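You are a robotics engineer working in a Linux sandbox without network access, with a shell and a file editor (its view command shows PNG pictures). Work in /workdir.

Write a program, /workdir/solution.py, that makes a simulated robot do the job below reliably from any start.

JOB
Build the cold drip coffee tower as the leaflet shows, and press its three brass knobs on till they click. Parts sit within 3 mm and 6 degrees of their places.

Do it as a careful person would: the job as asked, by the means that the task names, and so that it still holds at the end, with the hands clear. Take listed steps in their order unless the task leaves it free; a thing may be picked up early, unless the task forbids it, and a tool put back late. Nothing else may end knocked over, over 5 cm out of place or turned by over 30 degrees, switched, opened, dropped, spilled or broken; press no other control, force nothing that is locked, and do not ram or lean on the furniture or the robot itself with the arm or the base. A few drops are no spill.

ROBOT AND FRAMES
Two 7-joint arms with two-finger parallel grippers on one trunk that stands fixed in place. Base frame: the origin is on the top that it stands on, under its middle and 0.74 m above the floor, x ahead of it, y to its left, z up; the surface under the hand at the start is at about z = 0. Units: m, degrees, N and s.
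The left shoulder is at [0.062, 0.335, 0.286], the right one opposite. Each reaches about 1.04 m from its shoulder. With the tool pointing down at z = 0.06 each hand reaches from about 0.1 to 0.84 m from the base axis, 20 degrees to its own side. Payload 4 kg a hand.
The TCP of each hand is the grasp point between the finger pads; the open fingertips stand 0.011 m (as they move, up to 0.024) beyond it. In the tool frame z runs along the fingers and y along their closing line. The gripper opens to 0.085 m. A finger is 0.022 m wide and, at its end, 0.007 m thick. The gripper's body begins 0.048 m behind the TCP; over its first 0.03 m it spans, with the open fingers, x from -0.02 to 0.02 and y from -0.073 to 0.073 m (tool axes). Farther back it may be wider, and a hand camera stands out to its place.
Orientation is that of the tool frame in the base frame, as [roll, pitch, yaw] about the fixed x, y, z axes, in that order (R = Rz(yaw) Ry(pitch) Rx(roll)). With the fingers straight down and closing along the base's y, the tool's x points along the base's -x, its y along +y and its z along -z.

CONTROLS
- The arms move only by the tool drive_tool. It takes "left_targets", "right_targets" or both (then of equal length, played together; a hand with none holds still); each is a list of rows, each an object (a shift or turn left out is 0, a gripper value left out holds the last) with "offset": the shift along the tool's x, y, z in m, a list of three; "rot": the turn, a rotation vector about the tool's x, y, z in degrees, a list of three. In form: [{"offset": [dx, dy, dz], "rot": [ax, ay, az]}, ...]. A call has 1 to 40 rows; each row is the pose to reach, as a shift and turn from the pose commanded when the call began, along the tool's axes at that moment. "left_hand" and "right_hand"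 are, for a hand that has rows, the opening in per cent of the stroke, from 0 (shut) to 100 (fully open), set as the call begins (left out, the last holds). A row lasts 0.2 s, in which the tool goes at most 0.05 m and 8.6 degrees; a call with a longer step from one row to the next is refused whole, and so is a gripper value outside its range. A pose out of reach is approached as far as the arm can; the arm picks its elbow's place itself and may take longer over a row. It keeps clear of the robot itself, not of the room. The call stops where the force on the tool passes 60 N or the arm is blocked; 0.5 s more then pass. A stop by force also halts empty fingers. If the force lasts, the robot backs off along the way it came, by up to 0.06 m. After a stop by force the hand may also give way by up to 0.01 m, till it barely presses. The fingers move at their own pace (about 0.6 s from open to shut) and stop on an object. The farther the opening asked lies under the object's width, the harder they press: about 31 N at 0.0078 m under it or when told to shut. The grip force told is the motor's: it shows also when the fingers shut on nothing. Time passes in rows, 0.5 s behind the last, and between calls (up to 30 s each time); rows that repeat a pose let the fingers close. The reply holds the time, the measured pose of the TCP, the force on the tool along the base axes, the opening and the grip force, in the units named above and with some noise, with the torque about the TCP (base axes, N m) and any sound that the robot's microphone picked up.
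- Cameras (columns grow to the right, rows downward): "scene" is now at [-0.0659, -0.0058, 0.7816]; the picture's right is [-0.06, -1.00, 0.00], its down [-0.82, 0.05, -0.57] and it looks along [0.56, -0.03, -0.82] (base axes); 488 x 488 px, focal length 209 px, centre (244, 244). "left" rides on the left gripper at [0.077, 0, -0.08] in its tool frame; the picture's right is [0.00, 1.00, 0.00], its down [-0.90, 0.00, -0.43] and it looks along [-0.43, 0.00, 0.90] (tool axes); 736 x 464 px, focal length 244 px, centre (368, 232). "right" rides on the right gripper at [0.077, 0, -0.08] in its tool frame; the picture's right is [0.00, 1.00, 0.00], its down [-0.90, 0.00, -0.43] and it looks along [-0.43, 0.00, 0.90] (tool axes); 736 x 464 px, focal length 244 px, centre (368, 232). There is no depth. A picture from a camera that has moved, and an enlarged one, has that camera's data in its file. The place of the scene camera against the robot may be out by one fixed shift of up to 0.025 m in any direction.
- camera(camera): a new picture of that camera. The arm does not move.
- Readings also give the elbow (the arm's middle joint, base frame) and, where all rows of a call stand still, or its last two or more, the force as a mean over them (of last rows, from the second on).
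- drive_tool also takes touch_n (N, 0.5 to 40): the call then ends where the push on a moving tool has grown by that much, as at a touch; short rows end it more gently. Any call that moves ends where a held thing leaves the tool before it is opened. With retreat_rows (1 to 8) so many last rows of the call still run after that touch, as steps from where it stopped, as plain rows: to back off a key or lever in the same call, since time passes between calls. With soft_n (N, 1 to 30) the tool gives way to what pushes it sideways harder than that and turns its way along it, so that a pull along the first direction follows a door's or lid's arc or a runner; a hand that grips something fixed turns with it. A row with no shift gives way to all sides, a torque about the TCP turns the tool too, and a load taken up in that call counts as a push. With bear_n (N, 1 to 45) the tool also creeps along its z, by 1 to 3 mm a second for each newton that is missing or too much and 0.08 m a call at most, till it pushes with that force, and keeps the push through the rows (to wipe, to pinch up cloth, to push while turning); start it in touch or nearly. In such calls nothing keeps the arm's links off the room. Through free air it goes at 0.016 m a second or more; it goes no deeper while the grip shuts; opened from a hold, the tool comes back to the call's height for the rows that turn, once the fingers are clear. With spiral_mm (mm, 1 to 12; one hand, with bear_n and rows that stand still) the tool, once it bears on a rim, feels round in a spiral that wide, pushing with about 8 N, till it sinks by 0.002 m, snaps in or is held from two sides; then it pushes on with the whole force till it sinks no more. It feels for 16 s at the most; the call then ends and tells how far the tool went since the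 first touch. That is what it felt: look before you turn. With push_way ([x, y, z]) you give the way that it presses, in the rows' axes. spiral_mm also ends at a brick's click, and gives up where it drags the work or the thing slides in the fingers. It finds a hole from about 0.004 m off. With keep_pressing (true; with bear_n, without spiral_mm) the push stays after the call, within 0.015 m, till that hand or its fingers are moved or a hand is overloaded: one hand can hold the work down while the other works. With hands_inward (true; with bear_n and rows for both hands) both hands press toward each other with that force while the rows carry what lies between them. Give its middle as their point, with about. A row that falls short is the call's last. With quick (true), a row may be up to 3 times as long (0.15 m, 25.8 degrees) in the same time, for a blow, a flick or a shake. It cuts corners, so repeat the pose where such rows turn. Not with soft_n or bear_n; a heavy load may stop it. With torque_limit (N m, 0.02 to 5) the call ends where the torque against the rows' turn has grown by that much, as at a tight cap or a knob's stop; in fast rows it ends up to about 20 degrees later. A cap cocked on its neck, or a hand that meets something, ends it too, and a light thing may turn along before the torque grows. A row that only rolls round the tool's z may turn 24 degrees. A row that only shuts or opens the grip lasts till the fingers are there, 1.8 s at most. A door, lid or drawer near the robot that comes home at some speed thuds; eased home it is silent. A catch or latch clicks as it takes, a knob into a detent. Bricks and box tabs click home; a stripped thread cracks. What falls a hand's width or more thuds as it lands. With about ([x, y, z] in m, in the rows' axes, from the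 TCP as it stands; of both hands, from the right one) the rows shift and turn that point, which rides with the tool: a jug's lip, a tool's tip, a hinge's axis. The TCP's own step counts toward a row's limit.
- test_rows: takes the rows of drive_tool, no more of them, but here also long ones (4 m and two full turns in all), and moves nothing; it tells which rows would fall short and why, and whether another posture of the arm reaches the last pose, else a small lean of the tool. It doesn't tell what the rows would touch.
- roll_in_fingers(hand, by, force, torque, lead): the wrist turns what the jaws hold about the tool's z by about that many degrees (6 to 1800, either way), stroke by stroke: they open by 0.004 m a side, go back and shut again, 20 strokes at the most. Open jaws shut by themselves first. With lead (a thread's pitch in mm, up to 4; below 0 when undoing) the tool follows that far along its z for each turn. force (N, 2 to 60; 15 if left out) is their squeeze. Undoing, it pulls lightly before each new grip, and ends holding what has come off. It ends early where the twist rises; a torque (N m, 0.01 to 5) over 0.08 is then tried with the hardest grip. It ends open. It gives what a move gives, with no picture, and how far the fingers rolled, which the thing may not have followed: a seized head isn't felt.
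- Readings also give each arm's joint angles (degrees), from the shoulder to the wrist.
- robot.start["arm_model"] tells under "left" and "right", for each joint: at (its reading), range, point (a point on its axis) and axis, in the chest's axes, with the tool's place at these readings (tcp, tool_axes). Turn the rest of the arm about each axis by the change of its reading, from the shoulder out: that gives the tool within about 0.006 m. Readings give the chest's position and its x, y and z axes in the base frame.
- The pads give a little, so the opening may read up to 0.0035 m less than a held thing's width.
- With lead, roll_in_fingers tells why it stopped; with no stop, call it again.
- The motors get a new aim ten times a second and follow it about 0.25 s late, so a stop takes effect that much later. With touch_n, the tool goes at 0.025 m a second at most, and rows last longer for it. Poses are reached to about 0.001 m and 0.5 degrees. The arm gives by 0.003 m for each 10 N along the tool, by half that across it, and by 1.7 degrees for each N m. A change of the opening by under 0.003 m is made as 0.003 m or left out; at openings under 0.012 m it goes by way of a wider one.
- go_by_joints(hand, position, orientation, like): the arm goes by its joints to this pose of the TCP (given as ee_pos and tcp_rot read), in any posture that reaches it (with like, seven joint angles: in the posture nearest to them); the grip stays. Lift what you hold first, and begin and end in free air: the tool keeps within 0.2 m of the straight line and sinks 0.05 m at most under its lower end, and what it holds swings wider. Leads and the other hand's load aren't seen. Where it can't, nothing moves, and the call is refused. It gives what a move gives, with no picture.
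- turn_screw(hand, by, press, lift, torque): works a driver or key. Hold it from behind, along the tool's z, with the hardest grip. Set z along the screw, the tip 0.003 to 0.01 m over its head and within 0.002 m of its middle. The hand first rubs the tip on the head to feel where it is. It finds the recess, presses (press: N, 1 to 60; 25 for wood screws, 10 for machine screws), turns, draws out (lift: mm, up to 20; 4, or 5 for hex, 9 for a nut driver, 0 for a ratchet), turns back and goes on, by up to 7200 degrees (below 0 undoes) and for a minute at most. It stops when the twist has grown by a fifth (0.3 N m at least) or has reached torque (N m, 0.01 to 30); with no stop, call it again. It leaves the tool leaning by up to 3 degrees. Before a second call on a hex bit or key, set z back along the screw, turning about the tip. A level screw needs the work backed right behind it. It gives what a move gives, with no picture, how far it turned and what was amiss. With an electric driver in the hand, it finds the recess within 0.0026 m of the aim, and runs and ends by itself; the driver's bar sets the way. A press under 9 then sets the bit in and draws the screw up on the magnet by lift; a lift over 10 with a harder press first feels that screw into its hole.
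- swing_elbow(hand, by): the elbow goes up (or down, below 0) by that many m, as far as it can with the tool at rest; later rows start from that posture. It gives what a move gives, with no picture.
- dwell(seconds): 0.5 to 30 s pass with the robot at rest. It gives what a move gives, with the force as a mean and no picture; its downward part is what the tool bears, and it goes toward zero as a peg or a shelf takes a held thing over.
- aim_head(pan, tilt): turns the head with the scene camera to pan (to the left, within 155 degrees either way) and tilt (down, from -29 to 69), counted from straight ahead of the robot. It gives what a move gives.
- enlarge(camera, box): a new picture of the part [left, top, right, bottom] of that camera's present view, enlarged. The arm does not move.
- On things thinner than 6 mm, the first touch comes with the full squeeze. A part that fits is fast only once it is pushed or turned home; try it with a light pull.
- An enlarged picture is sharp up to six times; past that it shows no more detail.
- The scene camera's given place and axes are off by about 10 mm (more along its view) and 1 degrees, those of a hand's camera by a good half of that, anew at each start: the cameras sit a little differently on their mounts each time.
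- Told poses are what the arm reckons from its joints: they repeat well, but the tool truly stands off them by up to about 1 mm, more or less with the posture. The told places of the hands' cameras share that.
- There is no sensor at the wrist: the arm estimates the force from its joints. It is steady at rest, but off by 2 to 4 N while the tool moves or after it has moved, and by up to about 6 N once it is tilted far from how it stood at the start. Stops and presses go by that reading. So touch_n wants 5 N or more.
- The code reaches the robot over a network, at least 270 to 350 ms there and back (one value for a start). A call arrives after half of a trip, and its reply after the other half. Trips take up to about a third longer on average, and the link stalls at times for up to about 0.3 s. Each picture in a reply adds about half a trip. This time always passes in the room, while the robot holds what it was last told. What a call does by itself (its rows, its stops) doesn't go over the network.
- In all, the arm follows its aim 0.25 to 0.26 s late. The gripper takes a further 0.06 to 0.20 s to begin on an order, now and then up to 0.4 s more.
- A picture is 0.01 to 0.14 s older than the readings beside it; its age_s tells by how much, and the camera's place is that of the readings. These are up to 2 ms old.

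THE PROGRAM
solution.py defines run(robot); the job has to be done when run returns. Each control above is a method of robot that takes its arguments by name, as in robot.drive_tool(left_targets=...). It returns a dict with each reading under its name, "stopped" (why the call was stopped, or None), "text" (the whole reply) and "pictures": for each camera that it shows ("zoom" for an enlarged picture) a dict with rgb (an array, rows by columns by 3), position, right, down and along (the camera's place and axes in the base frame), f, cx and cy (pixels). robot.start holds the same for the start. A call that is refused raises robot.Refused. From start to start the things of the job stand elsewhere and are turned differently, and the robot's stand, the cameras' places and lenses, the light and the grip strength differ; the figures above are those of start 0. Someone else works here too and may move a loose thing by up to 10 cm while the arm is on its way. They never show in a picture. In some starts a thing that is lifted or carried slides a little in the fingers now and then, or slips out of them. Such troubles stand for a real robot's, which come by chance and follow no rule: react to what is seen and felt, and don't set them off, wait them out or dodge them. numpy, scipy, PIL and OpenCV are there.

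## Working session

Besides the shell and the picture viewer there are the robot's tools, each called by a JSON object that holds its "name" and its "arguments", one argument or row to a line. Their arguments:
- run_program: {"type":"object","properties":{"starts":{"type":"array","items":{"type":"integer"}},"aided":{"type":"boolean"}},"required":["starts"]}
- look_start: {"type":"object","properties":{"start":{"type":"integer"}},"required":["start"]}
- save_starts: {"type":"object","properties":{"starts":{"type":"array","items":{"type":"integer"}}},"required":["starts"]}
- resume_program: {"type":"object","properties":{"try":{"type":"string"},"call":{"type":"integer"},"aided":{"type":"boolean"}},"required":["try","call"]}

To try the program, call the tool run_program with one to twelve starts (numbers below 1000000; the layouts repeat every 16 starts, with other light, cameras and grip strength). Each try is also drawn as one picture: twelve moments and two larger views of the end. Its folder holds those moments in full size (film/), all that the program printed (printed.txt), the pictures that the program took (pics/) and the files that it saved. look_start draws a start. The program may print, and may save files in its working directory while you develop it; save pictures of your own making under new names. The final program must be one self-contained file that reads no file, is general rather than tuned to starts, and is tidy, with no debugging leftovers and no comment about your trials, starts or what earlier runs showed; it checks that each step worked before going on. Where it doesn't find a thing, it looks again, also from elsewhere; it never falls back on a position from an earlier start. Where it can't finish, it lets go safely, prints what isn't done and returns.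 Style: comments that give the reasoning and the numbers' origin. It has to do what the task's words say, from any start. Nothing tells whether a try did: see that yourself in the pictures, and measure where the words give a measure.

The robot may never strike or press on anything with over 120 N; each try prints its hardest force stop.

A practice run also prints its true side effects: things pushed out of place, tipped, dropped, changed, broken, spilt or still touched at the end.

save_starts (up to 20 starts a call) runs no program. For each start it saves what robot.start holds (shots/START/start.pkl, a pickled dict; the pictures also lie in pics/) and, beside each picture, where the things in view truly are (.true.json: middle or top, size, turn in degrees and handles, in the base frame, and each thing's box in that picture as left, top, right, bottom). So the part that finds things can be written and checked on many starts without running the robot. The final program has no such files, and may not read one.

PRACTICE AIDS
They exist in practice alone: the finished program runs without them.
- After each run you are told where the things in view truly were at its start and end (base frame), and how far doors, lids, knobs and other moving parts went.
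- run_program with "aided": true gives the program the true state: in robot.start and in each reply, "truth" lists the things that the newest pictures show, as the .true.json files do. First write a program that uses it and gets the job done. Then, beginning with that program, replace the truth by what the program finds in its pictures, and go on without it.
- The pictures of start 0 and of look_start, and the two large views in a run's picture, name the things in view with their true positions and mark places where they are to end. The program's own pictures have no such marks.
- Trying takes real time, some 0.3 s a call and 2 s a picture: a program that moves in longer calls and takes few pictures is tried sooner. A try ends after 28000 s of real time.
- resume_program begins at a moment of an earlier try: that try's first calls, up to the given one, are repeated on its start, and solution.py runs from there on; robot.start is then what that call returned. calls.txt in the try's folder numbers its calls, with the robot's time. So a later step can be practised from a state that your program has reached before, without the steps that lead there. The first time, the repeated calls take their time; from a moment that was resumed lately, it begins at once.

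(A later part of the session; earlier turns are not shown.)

```bash
cd /workdir; wc -l src/*; cat build.sh; cat src/10_geometry* src/20_kit* src/30_hand*
```

```text
  116 src/10_geometry.py
  269 src/20_kit.py
   55 src/30_hand.py
  257 src/40_vision.py
  158 src/45_search.py
  260 src/50_planning.py
  135 src/60_arm.py
  285 src/70_table.py
  299 src/80_job.py
 1834 total
#!/bin/bash
# build.sh            -> final solution.py ; build.sh dbg [extra files] -> with logging
cd /workdir; cat src/[0-9]*.py > solution.py
if [ "$1" = dbg ]; then shift; cat dev/debug.py "$@" >> solution.py; fi
python -c "import ast;ast.parse(open('solution.py').read())"; wc -l solution.py; awk 'length>100{print FILENAME": "FNR}' src/*.py
"""Builds the cold drip coffee tower with the right arm and the camera on its hand.

Every part is known by its shape and colour alone. It is found by laying its edges over the
pictures, looked at again just before the grip, measured in the hand above its place, lowered
till it touches, and checked in a picture once it is let go. A part that has been moved or has
slipped out of the fingers is searched for and taken again.

Lengths are in metres and angles in degrees unless a comment says otherwise.
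"""
import re
from collections import namedtuple
from contextlib import suppress
from functools import cached_property, lru_cache
from itertools import product

import cv2
import numpy as np
from scipy.spatial import cKDTree
from scipy.spatial.transform import Rotation

MM = 0.001
EAST, NORTH, UP = np.eye(3)


# ------------------------------------------------------------------------------------ geometry

def norm(v):
    return np.linalg.norm(v, axis=-1)


def unit(v):
    return v / (norm(v)[..., None] + 1e-12)


def turn(vector):
    """The rotation matrix of a rotation vector in degrees."""
    return Rotation.from_rotvec(vector, degrees=True).as_matrix()


def turn_vector(matrix):
    return Rotation.from_matrix(matrix).as_rotvec(degrees=True)


def angle(a, b):
    return np.degrees(np.arccos(np.clip((unit(a) * unit(b)).sum(-1), -1, 1)))


def swing(a, b):
    """The shortest rotation that takes direction a to direction b."""
    axis = np.cross(a, b)
    if norm(axis) < 1e-9:
        axis = np.cross(a, np.eye(3)[np.argmin(np.abs(a))])
    return turn(unit(axis) * angle(a, b))


def bearing(v):
    return np.degrees(np.arctan2(v[..., 1], v[..., 0]))


def towards(degrees):
    """The level direction of a bearing."""
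    return turn(UP * degrees)[:, 0]


def level(v):
    return v * [1, 1, 0]


def wrap(degrees):
    return (degrees + 180) % 360 - 180


def spaced(low, high, step):
    return np.linspace(low, high, int(np.ceil((high - low) / step - 1e-6)) + 1)


def grid(*axes):
    return np.stack(np.meshgrid(*axes, indexing='ij'), -1).reshape(-1, len(axes))


class Pose:
    """A place p and the axes R (as columns) of one frame in another, or an array of such."""

    def __init__(self, p, R=np.eye(3)):
        self.p = np.array(p, float)
        self.R = R

    def __matmul__(self, other):
        return Pose(self.p + (self.R @ other.p[..., None])[..., 0], self.R @ other.R)

    def __getitem__(self, index):
        return Pose(self.p[index], self.R[index])

    @property
    def axis(self):
        return self.R[..., 2]

    def inverse(self):
        return Pose(-self.p @ self.R, self.R.T)

    def out(self, points):
        return points @ self.R.T + self.p

    def into(self, points):
        return (points - self.p) @ self.R

    def shifted(self, shift):
        return Pose(self.p + shift, self.R)

    def turned(self, rotation, pivot):
        return Pose(pivot + rotation @ (self.p - pivot), rotation @ self.R)


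def stacked(poses):
    return Pose([pose.p for pose in poses], np.array([pose.R for pose in poses]))


# ------------------------------------------------------------------------------------- the kit

MAT = 8 * MM  # top of the mat that the kit is laid out on; the table is z = 0

# Colours against the white of the mat, as ranges of green/red, blue/red and brightness. The
# ranges span each material's look from shadow to highlight.
BRASS = (0.60, 0.92), (0.00, 0.42), (0.20, 1.60)
WOOD = (0.62, 0.84), (0.30, 0.60), (0.40, 1.30)
AMBER = (0.35, 0.85), (0.00, 0.75), (0.20, 1.00)
BROWN = (0.55, 0.85), (0.35, 0.75), (0.12, 0.65)
BLUE = (1.08, 2.50), (1.15, 4.00), (0.25, 1.30)
GREEN = (1.15, 1.80), (1.05, 1.60), (0.12, 0.60)
RED = (0.10, 0.62), (0.10, 0.65), (0.15, 1.30)
BLACK = (0.70, 1.40), (0.70, 1.60), (0.00, 0.35)
STEEL = (0.82, 1.15), (0.65, 1.20), (0.15, 1.60)
CLEAR = (0.92, 1.40), (0.65, 1.40), (0.20, 1.20)
WHITE = (0.95, 1.06), (0.90, 1.12), (0.70, 1.30)


def circle(x, y, r, z, step):
    count = max(16, int(2 * np.pi * r / step))
    a = (np.arange(count) + 0.5) * 2 * np.pi / count
    cos, sin, zero = np.cos(a), np.sin(a), np.zeros(count)
    return np.c_[x + r * cos, y + r * sin, z + zero], np.c_[-sin, cos, zero]


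def segment(a, b, step):
    a, b = np.array(a), np.array(b)
    count = max(3, int(norm(b - a) / step))
    share = (np.arange(count)[:, None] + 0.5) / count
    return a + share * (b - a), np.tile(unit(b - a), (count, 1))


def joined(curves):
    return tuple(np.vstack([np.zeros((0, 3))] + [curve[i] for curve in curves]) for i in (0, 1))


def between_heights(points, rays, z0, z1):
    """The stretch of each ray (0 at the point, 1 at the eye) that lies between two heights."""
    rise = rays[:, 2:] + 1e-12
    a, b = (z0 - points[:, 2:]) / rise, (z1 - points[:, 2:]) / rise
    return np.maximum(np.minimum(a, b), 0), np.minimum(np.maximum(a, b), 1)


class Shape:
    """A round part, in its own frame: origin at the foot, z up its axis. Sizes are in mm.

    drums are (radius, bottom, top); rings are further edges, as (radius, height). A glass also
    shows the rings in inner, and the far half of those in floor. key is the drum that has the
    part's colour. grips are where the fingers can hold it: (width, bottom, top, best height).
    fallen lists the tilts at which the part comes to rest after a fall. Edges under the height
    sunk are left out, as the part may stand that deep in a holder.
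    """
    round = True
    grip_y = 0
    SKIN = 0.3 * MM  # so deep a ray must cut into the bulk to count as blocked

    def __init__(self, name, colour, drums, rings=(), inner=(), floor=(), key=0, grips=(),
                 fallen=(90,), sunk=-1):
        self.name, self.colour, self.glass = name, colour, bool(inner)
        self.grips = np.array(grips) * MM
        self.fallen, self.sunk = fallen, sunk * MM
        self.drums = np.array([(0, 0, *drum) for drum in drums]) * MM
        rings = list(rings) + [(r, z) for r, *ends in drums for z in ends]
        self.height = max(z for _, z in rings) * MM
        self.radius = self.drums[:, 2].max()
        self.step = min(max(self.height, 2 * self.radius) / 13, 4 * MM)  # along an edge
        self.inside = min([z for _, z in floor] or [3]) * MM  # where things in a glass would lie
        self.rims, self.inner, self.floor = (
            joined([circle(0, 0, r * MM, z * MM, self.step) for r, z in some])
            for some in (rings, inner, floor))
        self.middle = UP * self.height / 2
        # Points well inside the key drum show its colour from whichever side it is seen.
        r, z0, z1 = self.drums[key, 2:]
        self.patch = circle(0, 0, 0.55 * r, 0, 1)[0][::2]
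        self.patch[:, 2] = z0 + (z1 - z0) * np.tile([0.25, 0.6, 0.4, 0.75], 2)

    def edges(self, eye):
        """Points on the edges that can be seen from the eye, and the edges' directions."""
        curves = [self.rims]
        for x, y, r, z0, z1 in self.drums:
            away = np.hypot(eye[0] - x, eye[1] - y)
            if z1 - z0 > 6 * MM and away > 2 * r:
                for side in (-1, 1):
                    a = np.arctan2(eye[1] - y, eye[0] - x) + side * np.arccos(r / away)
                    u, v = x + r * np.cos(a), y + r * np.sin(a)
                    curves.append(segment([u, v, z0], [u, v, z1], self.step))
        points, directions = joined(curves)
        seen = ~self.hides(points, eye) & (points[:, 2] > self.sunk)
        far = self.floor[0] @ level(eye) < 0
        return joined([(points[seen], directions[seen]), self.inner,
                       (self.floor[0][far], self.floor[1][far])])

    def hides(self, points, eye):
        """Which of the points the part's bulk hides from the eye (all in the part's frame)."""
        rays = eye - points
        x, y, r, z0, z1 = self.drums.T
        first, last = between_heights(points, rays, z0 + self.SKIN, z1 - self.SKIN)
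        u, v, du, dv = points[:, :1] - x, points[:, 1:2] - y, rays[:, :1], rays[:, 1:2]
        nearest = np.clip(-(u * du + v * dv) / (du * du + dv * dv + 1e-12), first, last)
        inside = np.hypot(u + nearest * du, v + nearest * dv) < r - self.SKIN
        return (inside & (last > first)).any(1)

    @cached_property
    def skin(self):
        """Points 1.5 mm apart on the surface, for the map of heights. A glass is open above."""
        step, curves = 1.5 * MM, [self.rims]
        for x, y, r, z0, z1 in self.drums:
            curves += [circle(x, y, r, z, step) for z in spaced(z0, z1, step)]
            for z in [z0] if self.glass else [z0, z1]:
                curves += [circle(x, y, inner, z, step) for inner in spaced(0, r, step)]
        return joined(curves)[0]


class Plate(Shape):
    """A slab with round corners, sizes in mm. Its origin lies under the tower's axis, x runs
    along its long side and y towards the third post. holes are (x, y, radius), pins are drums
    (x, y, radius, bottom, top) and rings are (x, y, radius, height)."""
    round = glass = False
    grip_y = 39.5 * MM  # a shelf is held by the bridge between its big hole and its back edge
    sunk, step = -MM, 4 * MM
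    inner = floor = joined([])

    def __init__(self, name, colour, size, holes=(), pins=(), rings=(), grips=()):
        self.name, self.colour = name, colour
        self.grips = np.array(grips) * MM
        self.half, self.front, self.back, self.corner, self.thick = np.array(size) * MM
        self.holes = np.reshape(holes, (-1, 3)) * MM
        self.drums = np.reshape(pins, (-1, 5)) * MM
        curves = [circle(*np.array(ring) * MM, self.step) for ring in rings]
        curves += [circle(x, y, r, z, self.step) for x, y, r, _, z in self.drums]
        # A hole has a 1 mm chamfer at its top.
        curves += [circle(x, y, r + wider, z, self.step) for x, y, r in self.holes
                   for wider, z in ((0, 0), (0, self.thick - MM), (MM, self.thick))]
        self.rims = joined(curves + self.outline(0) + self.outline(self.thick))
        self.height = max([self.thick, *self.drums[:, 4]])
        self.middle = np.array([0, (self.front + self.back) / 2, self.height / 2])
        self.radius, self.inside = (self.back - self.front) / 2, self.thick
        self.patch = grid(np.array([-0.7, -0.5, 0.5, 0.7]) * self.half,
                          [0.6 * self.front, 0.6 * self.back], [self.thick])

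    def outline(self, z):
        w, y0, y1, c = self.half, self.front, self.back, self.corner
        points, directions = circle(0, 0, c, z, self.step)
        points[:, 0] += np.sign(points[:, 0]) * (w - c)
        points[:, 1] += np.where(points[:, 1] > 0, y1 - c, y0 + c)
        return ([(points, directions)]
                + [segment([c - w, y, z], [w - c, y, z], self.step) for y in (y0, y1)]
                + [segment([x, y0 + c, z], [x, y1 - c, z], self.step) for x in (-w, w)])

    def covers(self, x, y, inset):
        c = self.corner
        out_x = np.maximum(np.abs(x) - self.half + c, 0)
        out_y = np.maximum(np.maximum(y - self.back, self.front - y) + c, 0)
        solid = np.hypot(out_x, out_y) < c - inset
        for u, v, r in self.holes:
            solid &= np.hypot(x - u, y - v) > r + inset
        return solid

    def hides(self, points, eye):
        rays = eye - points
        first, last = between_heights(points, rays, self.SKIN, self.thick - MM)
        along = first + (last - first) * np.array([0, 0.15, 0.5, 1])
        solid = self.covers(points[:, :1] + along * rays[:, :1],
                            points[:, 1:2] + along * rays[:, 1:2], self.SKIN)
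        return (solid & (last > first)).any(1) | Shape.hides(self, points, eye)

    @cached_property
    def skin(self):
        step = 1.5 * MM
        points = grid(spaced(-self.half, self.half, step), spaced(self.front, self.back, step),
                      [0, self.thick])
        pins = [circle(x, y, inner, z, step)[0] for x, y, r, _, z in self.drums
                for inner in spaced(0, r, step)]
        return np.vstack([points[self.covers(points[:, 0], points[:, 1], 0)], *pins])


# The kit's sizes in mm, measured in close pictures.
PINS = (0, 46), (48, -4), (-48, -4)
BASE = Plate('base', GREEN, (75, -50, 74, 10, 20), pins=[(x, y, 3.7, 20, 34) for x, y in PINS],
             rings=[(0, 0, 30, 20)])
SHELF = Plate('shelf', WOOD, (62, -36, 60, 8, 10), [(0, 0, 22)] + [(x, y, 4.5) for x, y in PINS],
              grips=[(41, 0, 10, 5)])
SHELF_HOLE = Shape('hole', WOOD, [(56, 9, 10)], inner=[(22, 9), (23, 10)], sunk=11)
BEAKER = Shape('beaker', CLEAR, [(28, 0, 84)], inner=[(25.5, 84), (28, 25), (28, 45), (28, 65)],
               grips=[(56, 0, 84, 60)], fallen=(90, 180))
LONG_POST = Shape('long post', STEEL, [(8, 0, 100), (4, 100, 123.5)], [(2.7, 125)],
                  grips=[(16, 0, 100, 78)])
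SHORT_POST = Shape('short post', BLACK, [(8, 0, 84), (4, 84, 104.5)], [(2.7, 106)],
                   grips=[(16, 0, 84, 66)])
CUP = Shape('cup', AMBER, [(20, 0, 16), (27, 16, 62)], inner=[(24.5, 62)],
            floor=[(18.5, 19), (24.5, 19)], key=1, grips=[(54, 16, 62, 45)], fallen=(90, 180))
SIEVE = Shape('sieve', BLACK, [(22.5, 0, 2.5), (3, 2.5, 43), (7, 43, 57)], [(6, 58)], key=2,
              grips=[(14, 43, 57, 54.5), (6, 3, 43, 30)], fallen=(106,))
KNOB = Shape('knob', BRASS, [(9, 0, 16)], [(6, 19), (5.2, 0), (4.1, 0.2)],
             grips=[(18, 0, 16, 13.5)], fallen=(90, 135, 180))
BOWL = Shape('bowl', BLUE, [(20, 0, 16), (29, 16, 76)], inner=[(26.5, 76), (7.5, 20)],
             floor=[(18, 19), (26.5, 19)], key=1, grips=[(58, 16, 76, 56)], fallen=(90, 180))
NEEDLE = Shape('needle', RED, [(3, 0, 56), (7, 56, 69)], [(6, 70)], key=1,
               grips=[(14, 56, 69, 67), (6, 0, 56, 40)], fallen=(86,), sunk=21)
LID = Shape('lid', BROWN, [(25.5, 0, 7), (29, 7, 11), (8, 11, 26.5)], [(6.5, 28)], key=1,
            grips=[(16, 11, 26.5, 24), (58, 7, 11, 9)], fallen=(143, 180))

# What parts are laid out on, with its shift along the part's x. These holders stay on the mat,
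# in the hand's way, when their part is gone.
PEG = Shape('peg', STEEL, [(4, 0, 15)])
BLOCK = Plate('block', WOOD, (11.7, -11.7, 11.7, 3, 22), [(0, 0, 3.5)])
RAIL = Plate('rail', STEEL, (5, -25, 49, 1, 14))
HOLDERS = {LONG_POST: [(PEG, 0)], SHORT_POST: [(PEG, 0)],
           NEEDLE: [(BLOCK, 0)], SHELF: [(RAIL, -44 * MM), (RAIL, 44 * MM)]}

# The leaflet's steps. place is the part's foot, in mm from the base's foot under the recess; on
# is what it lines up with, and entry is how many mm it travels over or into what takes it.
Step = namedtuple('Step', 'shape place on entry')
STEPS = [Step(BEAKER, (0, 0, 15), BASE, 6),
         *[Step(LONG_POST, (*pin, 20), BASE, 15) for pin in PINS],
         Step(SHELF, (0, 0, 120), BASE, 25),
         Step(CUP, (0, 0, 114), SHELF, 16),
         Step(SIEVE, (0, 0, 133), CUP, 43),
         *[Step(SHORT_POST, (*pin, 130), SHELF, 15) for pin in PINS],
         Step(SHELF, (0, 0, 214), SHELF, 22),
         *[Step(KNOB, (*pin, 224), SHELF, 12) for pin in PINS],
         Step(BOWL, (0, 0, 208), SHELF, 16),
         Step(NEEDLE, (0, 0, 212), BOWL, 16),
         Step(LID, (0, 0, 277), BOWL, 7)]


class Thing:
    """One part of the kit, and where it is believed to be."""

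    def __init__(self, shape, pose):
        self.shape, self.pose = shape, pose

    @property
    def middle(self):
        return self.pose.out(self.shape.middle)

    @property
    def ends(self):
        shape = self.shape
        return self.pose.out(shape.middle + np.outer((-1, 1), shape.middle if shape.round
                                                     else EAST * shape.half))

    @property
    def tilt(self):
        return angle(self.pose.axis, UP)

    @property
    def skin(self):
        return self.pose.out(self.shape.skin)

    @property
    def top(self):
        return self.pose.out(self.shape.rims[0])[:, 2].max()

    def hides(self, points, eye):
        """Edges are too faint through a glass's wall to count, but not through its mouth."""
        shape, points, eye = self.shape, self.pose.into(points), self.pose.into(eye)
        hidden = shape.hides(points, eye)
        if shape.glass:
            ends = between_heights(points, eye - points, 0, shape.height)
            first, last = (norm(level(points + end * (eye - points))) for end in ends)
            hidden &= (first > shape.radius) | (last > shape.radius - 2.5 * MM)
        return hidden

    def contains(self, points):
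        points = self.pose.into(points)
        return self.shape.hides(points, points + UP * 0.1 * MM)

# ------------------------------------------------------------------------------------ the hand

STROKE = 0.085
PAD = 11 * MM  # half the width of a finger
EYE = np.array([0.077, 0, -0.08])  # the camera, in the tool frame

# The rest of the hand in mm of the tool frame, from pictures of it, with 3 mm added all round.
HAND_BOXES = [((-23, -45, -107), (23, 45, -47)),  # palm
              ((60, -16, -121), (102, 16, -75)),  # camera
              ((34, -16, -131), (71, 16, -102)),  # its strut
              ((-59, -19, -125), (-31, 19, -82)),  # plug
              ((34, -49, -173), (82, 49, -140))]  # the wrist's own camera
HAND_DRUMS = [(41, -260, -101), (53, -360, -257)]  # flange and wrist, as (radius, from, to)


def tip_reach(opening):
    """How far the fingertips stand beyond the TCP: they swing on 57 mm links, from the stated
    11 mm when open to 24 mm when nearly shut."""
    return np.sqrt(0.057 ** 2 - (opening / 2 - 0.005) ** 2) - 0.032


def finger_boxes(opening):
    """Pads, their backs, and the links of both fingers, as boxes (low corner, high corner) in
    the tool frame. Sizes from the gripper's data and from pictures of the hand."""
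    y, tip = opening / 2, tip_reach(opening)
    one = [(PAD, y, y + 0.007, tip - 0.038, tip),
           (0.007, y, y + 0.013, tip - 0.038, tip - 0.014),
           (0.014, y, y + 0.020, tip - 0.060, tip - 0.036),
           (0.014, y, min(y + 0.038, 0.073), -0.090, tip - 0.043),
           (0.020, min(y, 0.020), max(y + 0.012, 0.030), -0.090, tip - 0.058)]
    return np.array([[[-x, min(s * y0, s * y1), z0], [x, max(s * y0, s * y1), z1]]
                     for x, y0, y1, z0, z1 in one for s in (-1, 1)])


def boxes_hide(boxes, points, eye):
    rays = (eye - points)[:, None] + 1e-12
    a, b = (boxes[:, 0] - points[:, None]) / rays, (boxes[:, 1] - points[:, None]) / rays
    first, last = np.minimum(a, b).max(2), np.maximum(a, b).min(2)
    return (np.minimum(last, 1) > np.maximum(first, 0.005)).any(1)


@lru_cache(maxsize=None)
def hand_points(opening, width):
    """Points on the hand's surface in the tool frame, while it shuts from opening to width."""
    def faces(low, high, step):
        points = grid(*[spaced(a, b, step) for a, b in zip(low, high)])
        return points[(np.isclose(points, low) | np.isclose(points, high)).any(1)]

    longer = UP * (tip_reach(width) - tip_reach(opening))
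    points = [faces(low, high + longer, 3 * MM) for low, high in finger_boxes(opening)]
    points += [faces(low, high, 6 * MM) for low, high in np.array(HAND_BOXES) * MM]
    points += [circle(0, 0, r, z, 6 * MM)[0] for r, z0, z1 in np.array(HAND_DRUMS) * MM
               for z in spaced(z0, z1, 6 * MM)]
    return np.vstack(points)
```

```bash
cd /workdir; cat src/40_vision*
```

```text
# -------------------------------------------------------------------------------------- seeing

# The share of a part's edges that the pictures must bear out: for a lead to be followed, for a
# likely pose to be believed, and for any pose. Right fits reach 0.6 to 0.9; a wrong one gets
# about 0.3, but 0.55 if it is the best of thousands.
FAINT, SURE, CERTAIN = 0.15, 0.5, 0.65


class Camera:
    """What is learnt about the hand camera: how it sits off its told place, and its white."""

    def __init__(self):
        self.set_error(np.zeros(6))
        self.white = np.full(3, 170.0)

    def balance(self, views):
        """Takes white from the mat, the largest bright and plain area in the pictures."""
        pixels = np.vstack([view.smooth[::4, ::4].reshape(-1, 3) for view in views])
        pixels = pixels[pixels.min(1) > 0.7 * pixels.max(1)]
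        self.white = np.median(pixels[pixels.sum(1) >= np.median(pixels.sum(1))], 0)

    def set_error(self, error):
        """error is a shift (m) and a turn (radians) in the camera's own axes."""
        self.error, self.offset = error, Pose(error[:3], turn(np.degrees(error[3:])))


class View:
    """One picture, with the pose of the camera and of the fingers that stand in it."""

    def __init__(self, picture, camera, tool, opening):
        self.camera, self.tool, self.fingers = camera, tool, finger_boxes(opening)
        u, _, vt = np.linalg.svd(np.array([picture[k] for k in ('right', 'down', 'along')]).T)
        self.told = Pose(picture['position'], u @ vt)
        self.f = picture['f']
        self.centre = np.array([picture['cx'], picture['cy']]) - 0.5  # a pixel's middle is whole
        self.rgb = np.ascontiguousarray(picture['rgb'])
        self.size = np.array(self.rgb.shape[1::-1])
        self.smooth = cv2.GaussianBlur(self.rgb.astype(np.float32), (0, 0), 0.8)
        self.dx, self.dy = (cv2.Sobel(self.smooth, -1, *d, scale=1 / 8) for d in ((1, 0), (0, 1)))
        # Most of a picture is plain, so its median slope is its grain; an edge must top that.
        self.grain = 0.8 + 2.0 * np.median(norm(self.dx[::4, ::4]))

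    @property
    def pose(self):
        return self.told @ self.camera.offset

    @cached_property
    def field(self):
        """Per pixel, the way that nearby edges run, as cos and sin of the doubled angle. It is
        1 long within some 2 mm of a clear edge, and near 0 in plain or tangled places."""
        # Shadows and the gleam on metal are soft, and are taken out; true edges are sharp.
        dx, dy = (slope - cv2.GaussianBlur(slope, (0, 0), 2.5) for slope in (self.dx, self.dy))
        blur = max(1.6 * MM * self.f / self.told.p[2], 2)
        xx, yy, xy = (cv2.GaussianBlur((a * b).sum(2), (0, 0), blur) * blur / 2
                      for a, b in ((dx, dx), (dy, dy), (dx, dy)))
        return np.dstack([xx - yy, 2 * xy]) / (xx + yy + 0.5 * self.grain ** 2)[..., None]

    def pixels(self, local):
        return self.f * local[..., :2] / np.maximum(local[..., 2:], 1e-3) + self.centre

    def project(self, points):
        return self.pixels(self.pose.into(points))

    def shows(self, pixels, border=3):
        return ((pixels > border) & (pixels < self.size - 1 - border)).all(-1)

    @staticmethod
    def sample(image, pixels):
        pixels = np.clip(pixels, -9999, 9999).astype(np.float32)
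        return cv2.remap(image, pixels, None, cv2.INTER_LINEAR, borderMode=cv2.BORDER_REPLICATE)

    def blocked(self, points, others):
        eye = self.pose.p
        hidden = boxes_hide(self.fingers, self.tool.into(points), self.tool.into(eye))
        for other in others:
            hidden |= other.hides(points, eye)
        return hidden

    def edges(self, thing, others=()):
        """The thing's edge points that this picture would show, their pixels, and the
        directions across the edges."""
        points, directions = thing.shape.edges(thing.pose.into(self.pose.p))
        points, directions = thing.pose.out(points), directions @ thing.pose.R.T
        pixels = self.project(points)
        along = self.project(points + directions * MM) - pixels
        # An edge seen end-on crowds its points into a few pixels and tells nothing.
        keep = self.shows(pixels) & (norm(along) > 0.25 * MM * self.f / norm(points - self.pose.p))
        keep[keep] = ~self.blocked(points[keep], others)
        return points[keep], pixels[keep], unit(along[keep]) @ np.array([[0, 1], [-1, 0]])

    def likeness(self, pixels, colour):
        """1 where the pixels lie in a colour's ranges, falling to 0 a fifth outside them."""
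        r, g, b = np.moveaxis(self.sample(self.smooth, pixels) / self.camera.white + 0.01, -1, 0)
        seen = np.log(np.stack([g / r, b / r, np.maximum(r, b)], -1) + 0.01)
        low, high = np.log(np.array(colour) + 0.01).T
        outside = np.maximum(np.maximum(low - seen, seen - high), 0)
        return np.maximum(1 - outside @ [8, 5, 2.5], 0)

    def nearest_edges(self, pixels, across, spread):
        """How far across each predicted edge the likeliest real one lies, and how clear it is."""
        steps = np.arange(-np.ceil(2.5 * spread) - 1, np.ceil(2.5 * spread) + 1.1, 0.5)
        places = pixels[:, None] + steps[:, None] * across[:, None]
        dx, dy = self.sample(self.dx, places), self.sample(self.dy, places)
        nx, ny = across[:, 0, None, None], across[:, 1, None, None]
        slope = norm(dx * nx + dy * ny)
        # A slope along the predicted edge means that another edge crosses it here.
        strength = np.maximum(slope - 1.5 * norm(dy * nx - dx * ny), 0)[:, 1:-1]
        before, here, after = slope[:, :-2], slope[:, 1:-1], slope[:, 2:]
        clear = ((here >= before) & (here > after)) * strength / (strength + self.grain)
        merit = clear * np.sqrt(here / (here + 6 * self.grain))
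        best = np.argmax(merit * np.exp(-0.5 * (steps[1:-1] / spread) ** 2), 1)
        at = np.arange(len(best)), best
        bend = np.minimum(before[at] - 2 * here[at] + after[at], -1e-6)
        shift = np.clip(0.25 * (before[at] - after[at]) / bend, -0.25, 0.25)
        return steps[best + 1] + shift, clear[at]


def scan(thing, views, shifts, others=()):
    """For each shift of the thing, how well the pictures' edges and colour agree with it."""
    patch = thing.pose.out(thing.shape.patch)
    colour, patches, seeing = np.zeros(len(shifts)), np.zeros(len(shifts)), []
    for view in views:
        if view.shows(view.project(thing.middle), -60):
            seeing.append(view)
            pixels = view.project(patch + shifts[:, None])
            shown = view.shows(pixels) & ~view.blocked(patch, others)
            colour += (view.likeness(pixels, thing.shape.colour) * shown).sum(1)
            patches += shown.sum(1)
    colour /= np.maximum(patches, 4)
    scores, worth = np.zeros(len(shifts)), np.flatnonzero(colour > 0.3)
    if len(worth):
        total, count = 0, 0
        for view in seeing:
            points, _, across = view.edges(thing, others)
            if len(points):
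                every = slice(None, None, len(points) // 70 + 1)
                nx, ny = across[every].T
                pixels = view.pixels(view.pose.into(points[every])
                                     + (shifts[worth] @ view.pose.R)[:, None])
                field, shown = view.sample(view.field, pixels), view.shows(pixels)
                agree = field[..., 0] * (nx * nx - ny * ny) + field[..., 1] * 2 * nx * ny
                total, count = total + (agree * shown).sum(1), count + shown.sum(1)
        # The added count keeps a few lucky points at a picture's border from scoring high.
        scores[worth] = total / (count + 15) * (0.5 + 0.5 * colour[worth])
    return scores


def refine(thing, views, slack, others=(), frame=np.eye(3), reach=3 * MM, calibrate=False):
    """Moves the thing till its edges lie on the pictures' (reweighted least squares).

    slack is how far its present pose may be out: three shifts (m) and three turns (degrees)
    along the axes of frame. With calibrate, the camera's place on its mount is fitted too.
    """
    camera = views[0].camera
    axes = np.kron(np.eye(2), frame)
    sigma = np.r_[slack[:3], np.radians(slack[3:])]
    stiffness = np.zeros((12, 12))
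    stiffness[:6, :6] = axes @ np.diag(sigma ** -2) @ axes.T
    # The stated errors of a hand camera's place: some 6 mm and 0.6 degrees.
    stiffness[6:, 6:] = np.diag(np.repeat([0.006, 0.011], 3) ** -2.0)
    moved, free = np.r_[np.zeros(6), camera.error], 12 if calibrate else 6
    for share in (1, 0.7, 0.5, 0.35, 0.25, 0.15, 0, 0):
        rows, gaps, weights, spreads = [], [], [], []
        for view in views:
            points, pixels, across = view.edges(thing, others)
            if len(points) < 8:
                continue
            local = view.pose.into(points)
            spread = max(share * reach * view.f / local[:, 2].mean(), 1.5)
            gap, clear = view.nearest_edges(pixels, across, spread)
            # How many pixels an edge moves across itself as its point moves in the room.
            pull = np.c_[across, -(across * local[:, :2]).sum(1) / local[:, 2]]
            pull *= view.f / local[:, 2:]
            world = pull @ view.pose.R.T
            rows.append(np.c_[world, np.cross(points - thing.middle, world),
                              -pull, -np.cross(local, pull)][:, :free])
            gaps.append(gap)
            weights.append(clear ** 2)
            spreads.append(np.full(len(gap), 0.5 * spread))
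        if not rows:
            return
        rows, gaps, weights, spreads = map(np.concatenate, (rows, gaps, weights, spreads))
        step, hold = np.zeros(free), stiffness[:free, :free]
        for _ in range(4):
            # Errors along one edge go together, so a point counts as good to 1.5 pixels only.
            weight = weights / (1 + ((gaps - rows @ step) / spreads) ** 2) / 1.5 ** 2
            step = np.linalg.solve(rows.T @ (rows * weight[:, None]) + hold,
                                   rows.T @ (gaps * weight) - hold @ moved[:free])
        moved[:free] += step
        thing.pose = thing.pose.turned(turn(np.degrees(step[3:6])), thing.middle).shifted(step[:3])
        if calibrate:
            camera.set_error(moved[6:].copy())


def support(thing, views, others=()):
    """The share of the thing's edges that the pictures bear out."""
    found, count = 0, 0
    for view in views:
        points, pixels, across = view.edges(thing, others)
        if len(points) >= 8:
            # An edge counts within 1.3 pixels, or 0.5 mm in a close picture.
            near = max(1.3, 0.5 * MM * view.f / norm(thing.middle - view.pose.p))
            gap, clear = view.nearest_edges(pixels, across, 0.6 * near)
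            found += (np.minimum(clear / 0.5, 1) * (np.abs(gap) < near)).sum()
            count += len(points)
    return found / (count + 5)


def right_colour(thing, views, others):
    """1 if the thing has its colour in most pictures, falling to 0.4 if in none. It is for
    telling new finds apart only: close by, a glossy part mirrors what stands next to it."""
    patch, colours = thing.pose.out(thing.shape.patch), []
    for view in views:
        pixels = view.project(patch)
        shown = view.shows(pixels) & ~view.blocked(patch, others)
        colours += list(view.likeness(pixels[None], thing.shape.colour)[0, shown])
    return min(1, 0.4 + np.mean(colours)) if colours else 1


def fit(thing, views, slack, others, frame=np.eye(3), starts=None):
    """Refines a thing from one or more first poses, the likeliest first, and returns its
    support. The thing is moved only if that is sure."""
    best = 0
    for pose in starts or [thing.pose]:
        trial = Thing(thing.shape, pose)
        refine(trial, views, slack, others, frame)
        merit = support(trial, views, others)
        # One picture tells depth poorly, so a less likely pose has to be clearly better.
        if merit > (best + 0.06 if best > SURE else best):
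            best = merit
            if best > SURE:
                thing.pose = trial.pose
    return best


def raised_points(a, b):
    """Points of whatever stands on the table, from two pictures taken a small step apart."""
    images = []
    for view in a, b:
        # Dividing by the surroundings takes out the change of exposure between the pictures.
        grey = view.smooth.mean(2) + 10
        images.append(np.uint8(np.clip(128 * grey / cv2.GaussianBlur(grey, (0, 0), 12), 0, 255)))
    here = cv2.goodFeaturesToTrack(images[0], 2500, 0.02, 3)
    if here is None:
        return np.zeros((0, 3))
    there = cv2.calcOpticalFlowPyrLK(*images, here, None, winSize=(11, 11))[0]
    back = cv2.calcOpticalFlowPyrLK(*images[::-1], there, None, winSize=(11, 11))[0]
    matrices = [np.array([[v.f, 0, v.centre[0]], [0, v.f, v.centre[1]], [0, 0, 1]])
                @ np.c_[v.pose.R.T, v.pose.inverse().p] for v in (a, b)]
    points = cv2.triangulatePoints(*matrices, here[:, 0].T, there[:, 0].T)
    points = (points[:3] / (points[3] + 1e-12)).T
    good = (norm(back - here)[:, 0] < 0.3) & (norm(b.project(points) - there[:, 0]) < 0.4)
    points = points[good & (points[:, 2] > 0.025) & (points[:, 2] < a.tool.p[2] - 0.04)]
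    # A wrong match lands by itself, while a real surface gives its points neighbours.
    return points[cKDTree(points).query_ball_point(points, 0.02, return_length=True) > 4]
```

```bash
cd /workdir; cat src/45_search*
```

```text
# ----------------------------------------------------------------------------------- searching

TILE = 0.064  # within such a square a part looks much the same from a camera 0.3 m away
IN_TILE = grid(*[np.arange(-TILE / 2 + 2 * MM, TILE / 2, 4 * MM)] * 2, [0])
LOW = MAT / 2  # a floor that is near enough to both the mat and the table


def tiles(centre, reach):
    """The middles of the tiles that cover a disc on the table."""
    side = np.arange(-np.ceil(reach / TILE), np.ceil(reach / TILE) + 1) * TILE
    spots = grid(side, side, [0])
    return level(centre) + spots[norm(spots) <= reach]


def resting(shape, tilt, heading, floor):
    """The pose of a part that rests on a floor, its axis leaning by tilt towards heading."""
    R = turn(UP * heading) @ turn(NORTH * tilt)
    lowest = (shape.rims[0] @ R[2]).min()
    return Pose(UP * (floor - lowest) - level(R @ UP) * shape.height / 2, R)


def stances(shape, tilts, step, floor):
    """The poses of a round part at these tilts, with its axis in directions step apart."""
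    return [resting(shape, tilt, heading, floor) for tilt in tilts
            for heading in spaced(0, 360, step / (np.sin(np.radians(tilt)) + 1e-3))[1:]]


def overlap(a, b):
    """Whether two things claim the same room, so that one of them must be a false find."""
    if not (a.shape.round or b.shape.round):
        return norm(a.middle - b.middle) < a.shape.radius + b.shape.radius - 0.02
    return any(one.contains(other.pose.out(np.vstack([other.shape.patch, other.shape.middle]))
                            ).any() for one, other in ((a, b), (b, a)))


def ranked(finds):
    """The things out of pairs of a merit and a thing, best first."""
    return [thing for _, thing in sorted(finds, key=lambda find: -find[0])]


def colour_near(shape, views, pose):
    """A quick test for a tile: whether most pictures show the part's colour anywhere in it."""
    reach = TILE / 2 + shape.height / 2
    side = spaced(-reach, reach, 4 * MM)
    points = pose.out(shape.patch).mean(0) + grid(side, side, [0])
    votes = [(view.likeness(pixels[None], shape.colour) > 0.7).sum() >= 3 for view in views
             for pixels in [view.project(points)] if view.shows(pixels).mean() > 0.3]
    return 2 * sum(votes) >= len(votes) > 0


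def leads(shape, views, spots, poses, others, shifts=IN_TILE, count=12, crowd=3):
    """The likeliest finds of a part, from sliding each pose about each spot. One place gets up
    to crowd of them, if they differ clearly."""
    found = []
    for spot in spots:
        if colour_near(shape, views, poses[0].shifted(level(spot))):
            for pose in (pose.shifted(level(spot)) for pose in poses):
                scores = scan(Thing(shape, pose), views, shifts)
                for _ in range(3):
                    best = np.argmax(scores)
                    found.append((scores[best], Thing(shape, pose.shifted(shifts[best]))))
                    scores[norm(shifts - shifts[best]) < 14 * MM] = 0
    chosen = []
    for thing in ranked(find for find in found if find[0] > 0.06):
        if len(chosen) == count:
            break
        near = [t for t in chosen if norm(thing.middle - t.middle) < 12 * MM]
        new = all(norm(thing.ends - t.ends).max() > 5 * MM for t in near)
        if new and len(near) < crowd and not any(overlap(thing, other) for other in others):
            chosen.append(thing)
    return chosen


def shelf_leads(views, spots, hole_poses, others):
    """The big hole is found first, as it looks the same however the shelf is turned."""
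    found, near = [], grid(*[spaced(-4 * MM, 4 * MM, 2 * MM)] * 2, [0])
    for hole in leads(SHELF_HOLE, views, spots, hole_poses, [], count=8):
        if len(hole_poses) > 1:
            refine(hole, views, [0.01] * 3 + [8] * 3, reach=4 * MM)
        poses = [Pose(hole.pose.p * UP, hole.pose.R @ turn(UP * spin)) for spin in range(0, 360, 5)]
        found += leads(SHELF, views, [hole.pose.p], poses, others, near, count=2)
    return found


def floors(spots, others):
    """The heights at which a part may have come to rest, each with the spots where it may."""
    yield LOW, spots
    for other in others:
        shape = other.shape
        if other.tilt < 20 and (shape.glass or not shape.round):
            near = spots[norm(level(spots - other.middle)) < shape.radius + TILE * 0.7]
            yield other.pose.p[2] + shape.inside, near


def standing(shape, views, spots, others):
    """Lists of leads for a part as it is laid out, the likeliest way first."""
    if shape is BASE:
        poses = [resting(BASE, 0, heading, MAT) for heading in range(0, 360, 5)]
        yield leads(BASE, views, spots, poses, others)
    elif shape is SHELF:
        for floor in MAT + RAIL.thick, LOW:
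            yield shelf_leads(views, spots, [Pose(UP * floor)], others)
    else:
        upright = leads(shape, views, spots, [Pose(UP * MAT), Pose(UP * 2 * MM)], others)
        yield upright
        # Across the mat's edge a part leans by up to 22 degrees.
        places = [thing.middle for thing in upright[:8]]
        yield leads(shape, views, places, stances(shape, (9, 18), 7, 0), others)


def fallen(shape, views, spots, others):
    """Leads for a part in the ways that it comes to rest by itself."""
    found = sum(standing(shape, views, spots, others), [])
    if shape.round:
        step = np.clip(0.6 / shape.height, 5, 20)  # its ends move 5 mm a step
        for floor, near in floors(spots, others):
            poses = stances(shape, (0, *shape.fallen), step, floor)
            found += leads(shape, views, near, poses, others, crowd=2)
    yield found


def anyhow(shape, views, spots, others):
    """Leads for a part that may lean on anything. This is slow, and meant for one place."""
    if shape is SHELF:
        yield from standing(shape, views, spots, others)
        poses = [pose for floor in (-6 * MM, 0, 6 * MM, 12 * MM, 18 * MM)
                 for pose in stances(SHELF_HOLE, (15, 30, 45, 60), 15, floor)]
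        yield shelf_leads(views, spots, poses, others)
        return
    step = np.clip(0.7 / shape.height, 6, 20)
    for floor, near in floors(spots, others):
        poses = stances(shape, spaced(0, 180, step), step, floor)
        found = leads(shape, views, near, poses, others, crowd=10)
        # At a first glance only a part's main drum counts, and its two ends look alike.
        flip = Pose(UP * 2 * shape.patch[:, 2].mean(), turn(EAST * 180))
        yield found + [Thing(shape, thing.pose @ flip) for thing in found]


def search(shape, views, spots, others, way=standing, wanted=1):
    """Up to wanted parts of a shape that the pictures show within half a tile of the spots and
    apart from the other things, best first, each as (support, thing)."""
    found = []
    for things in way(shape, views, spots, others):
        for thing in things:
            for reach in (4 * MM, 2 * MM) if way is anyhow else (4 * MM,):
                refine(thing, views, [0.01, 0.01, 0.004, 8, 8, 8], others, reach=reach)
            merit = support(thing, views, others) * right_colour(thing, views, others)
            found.append((merit, thing))
        apart = []
        for merit, thing in sorted(found, key=lambda pair: -pair[0]):
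            if not any(overlap(thing, other) for other in [*others, *(t for _, t in apart)]):
                apart.append((merit, thing))
        found = apart[:wanted]
        if len(found) == wanted and found[-1][0] > CERTAIN:
            break
    return found
```

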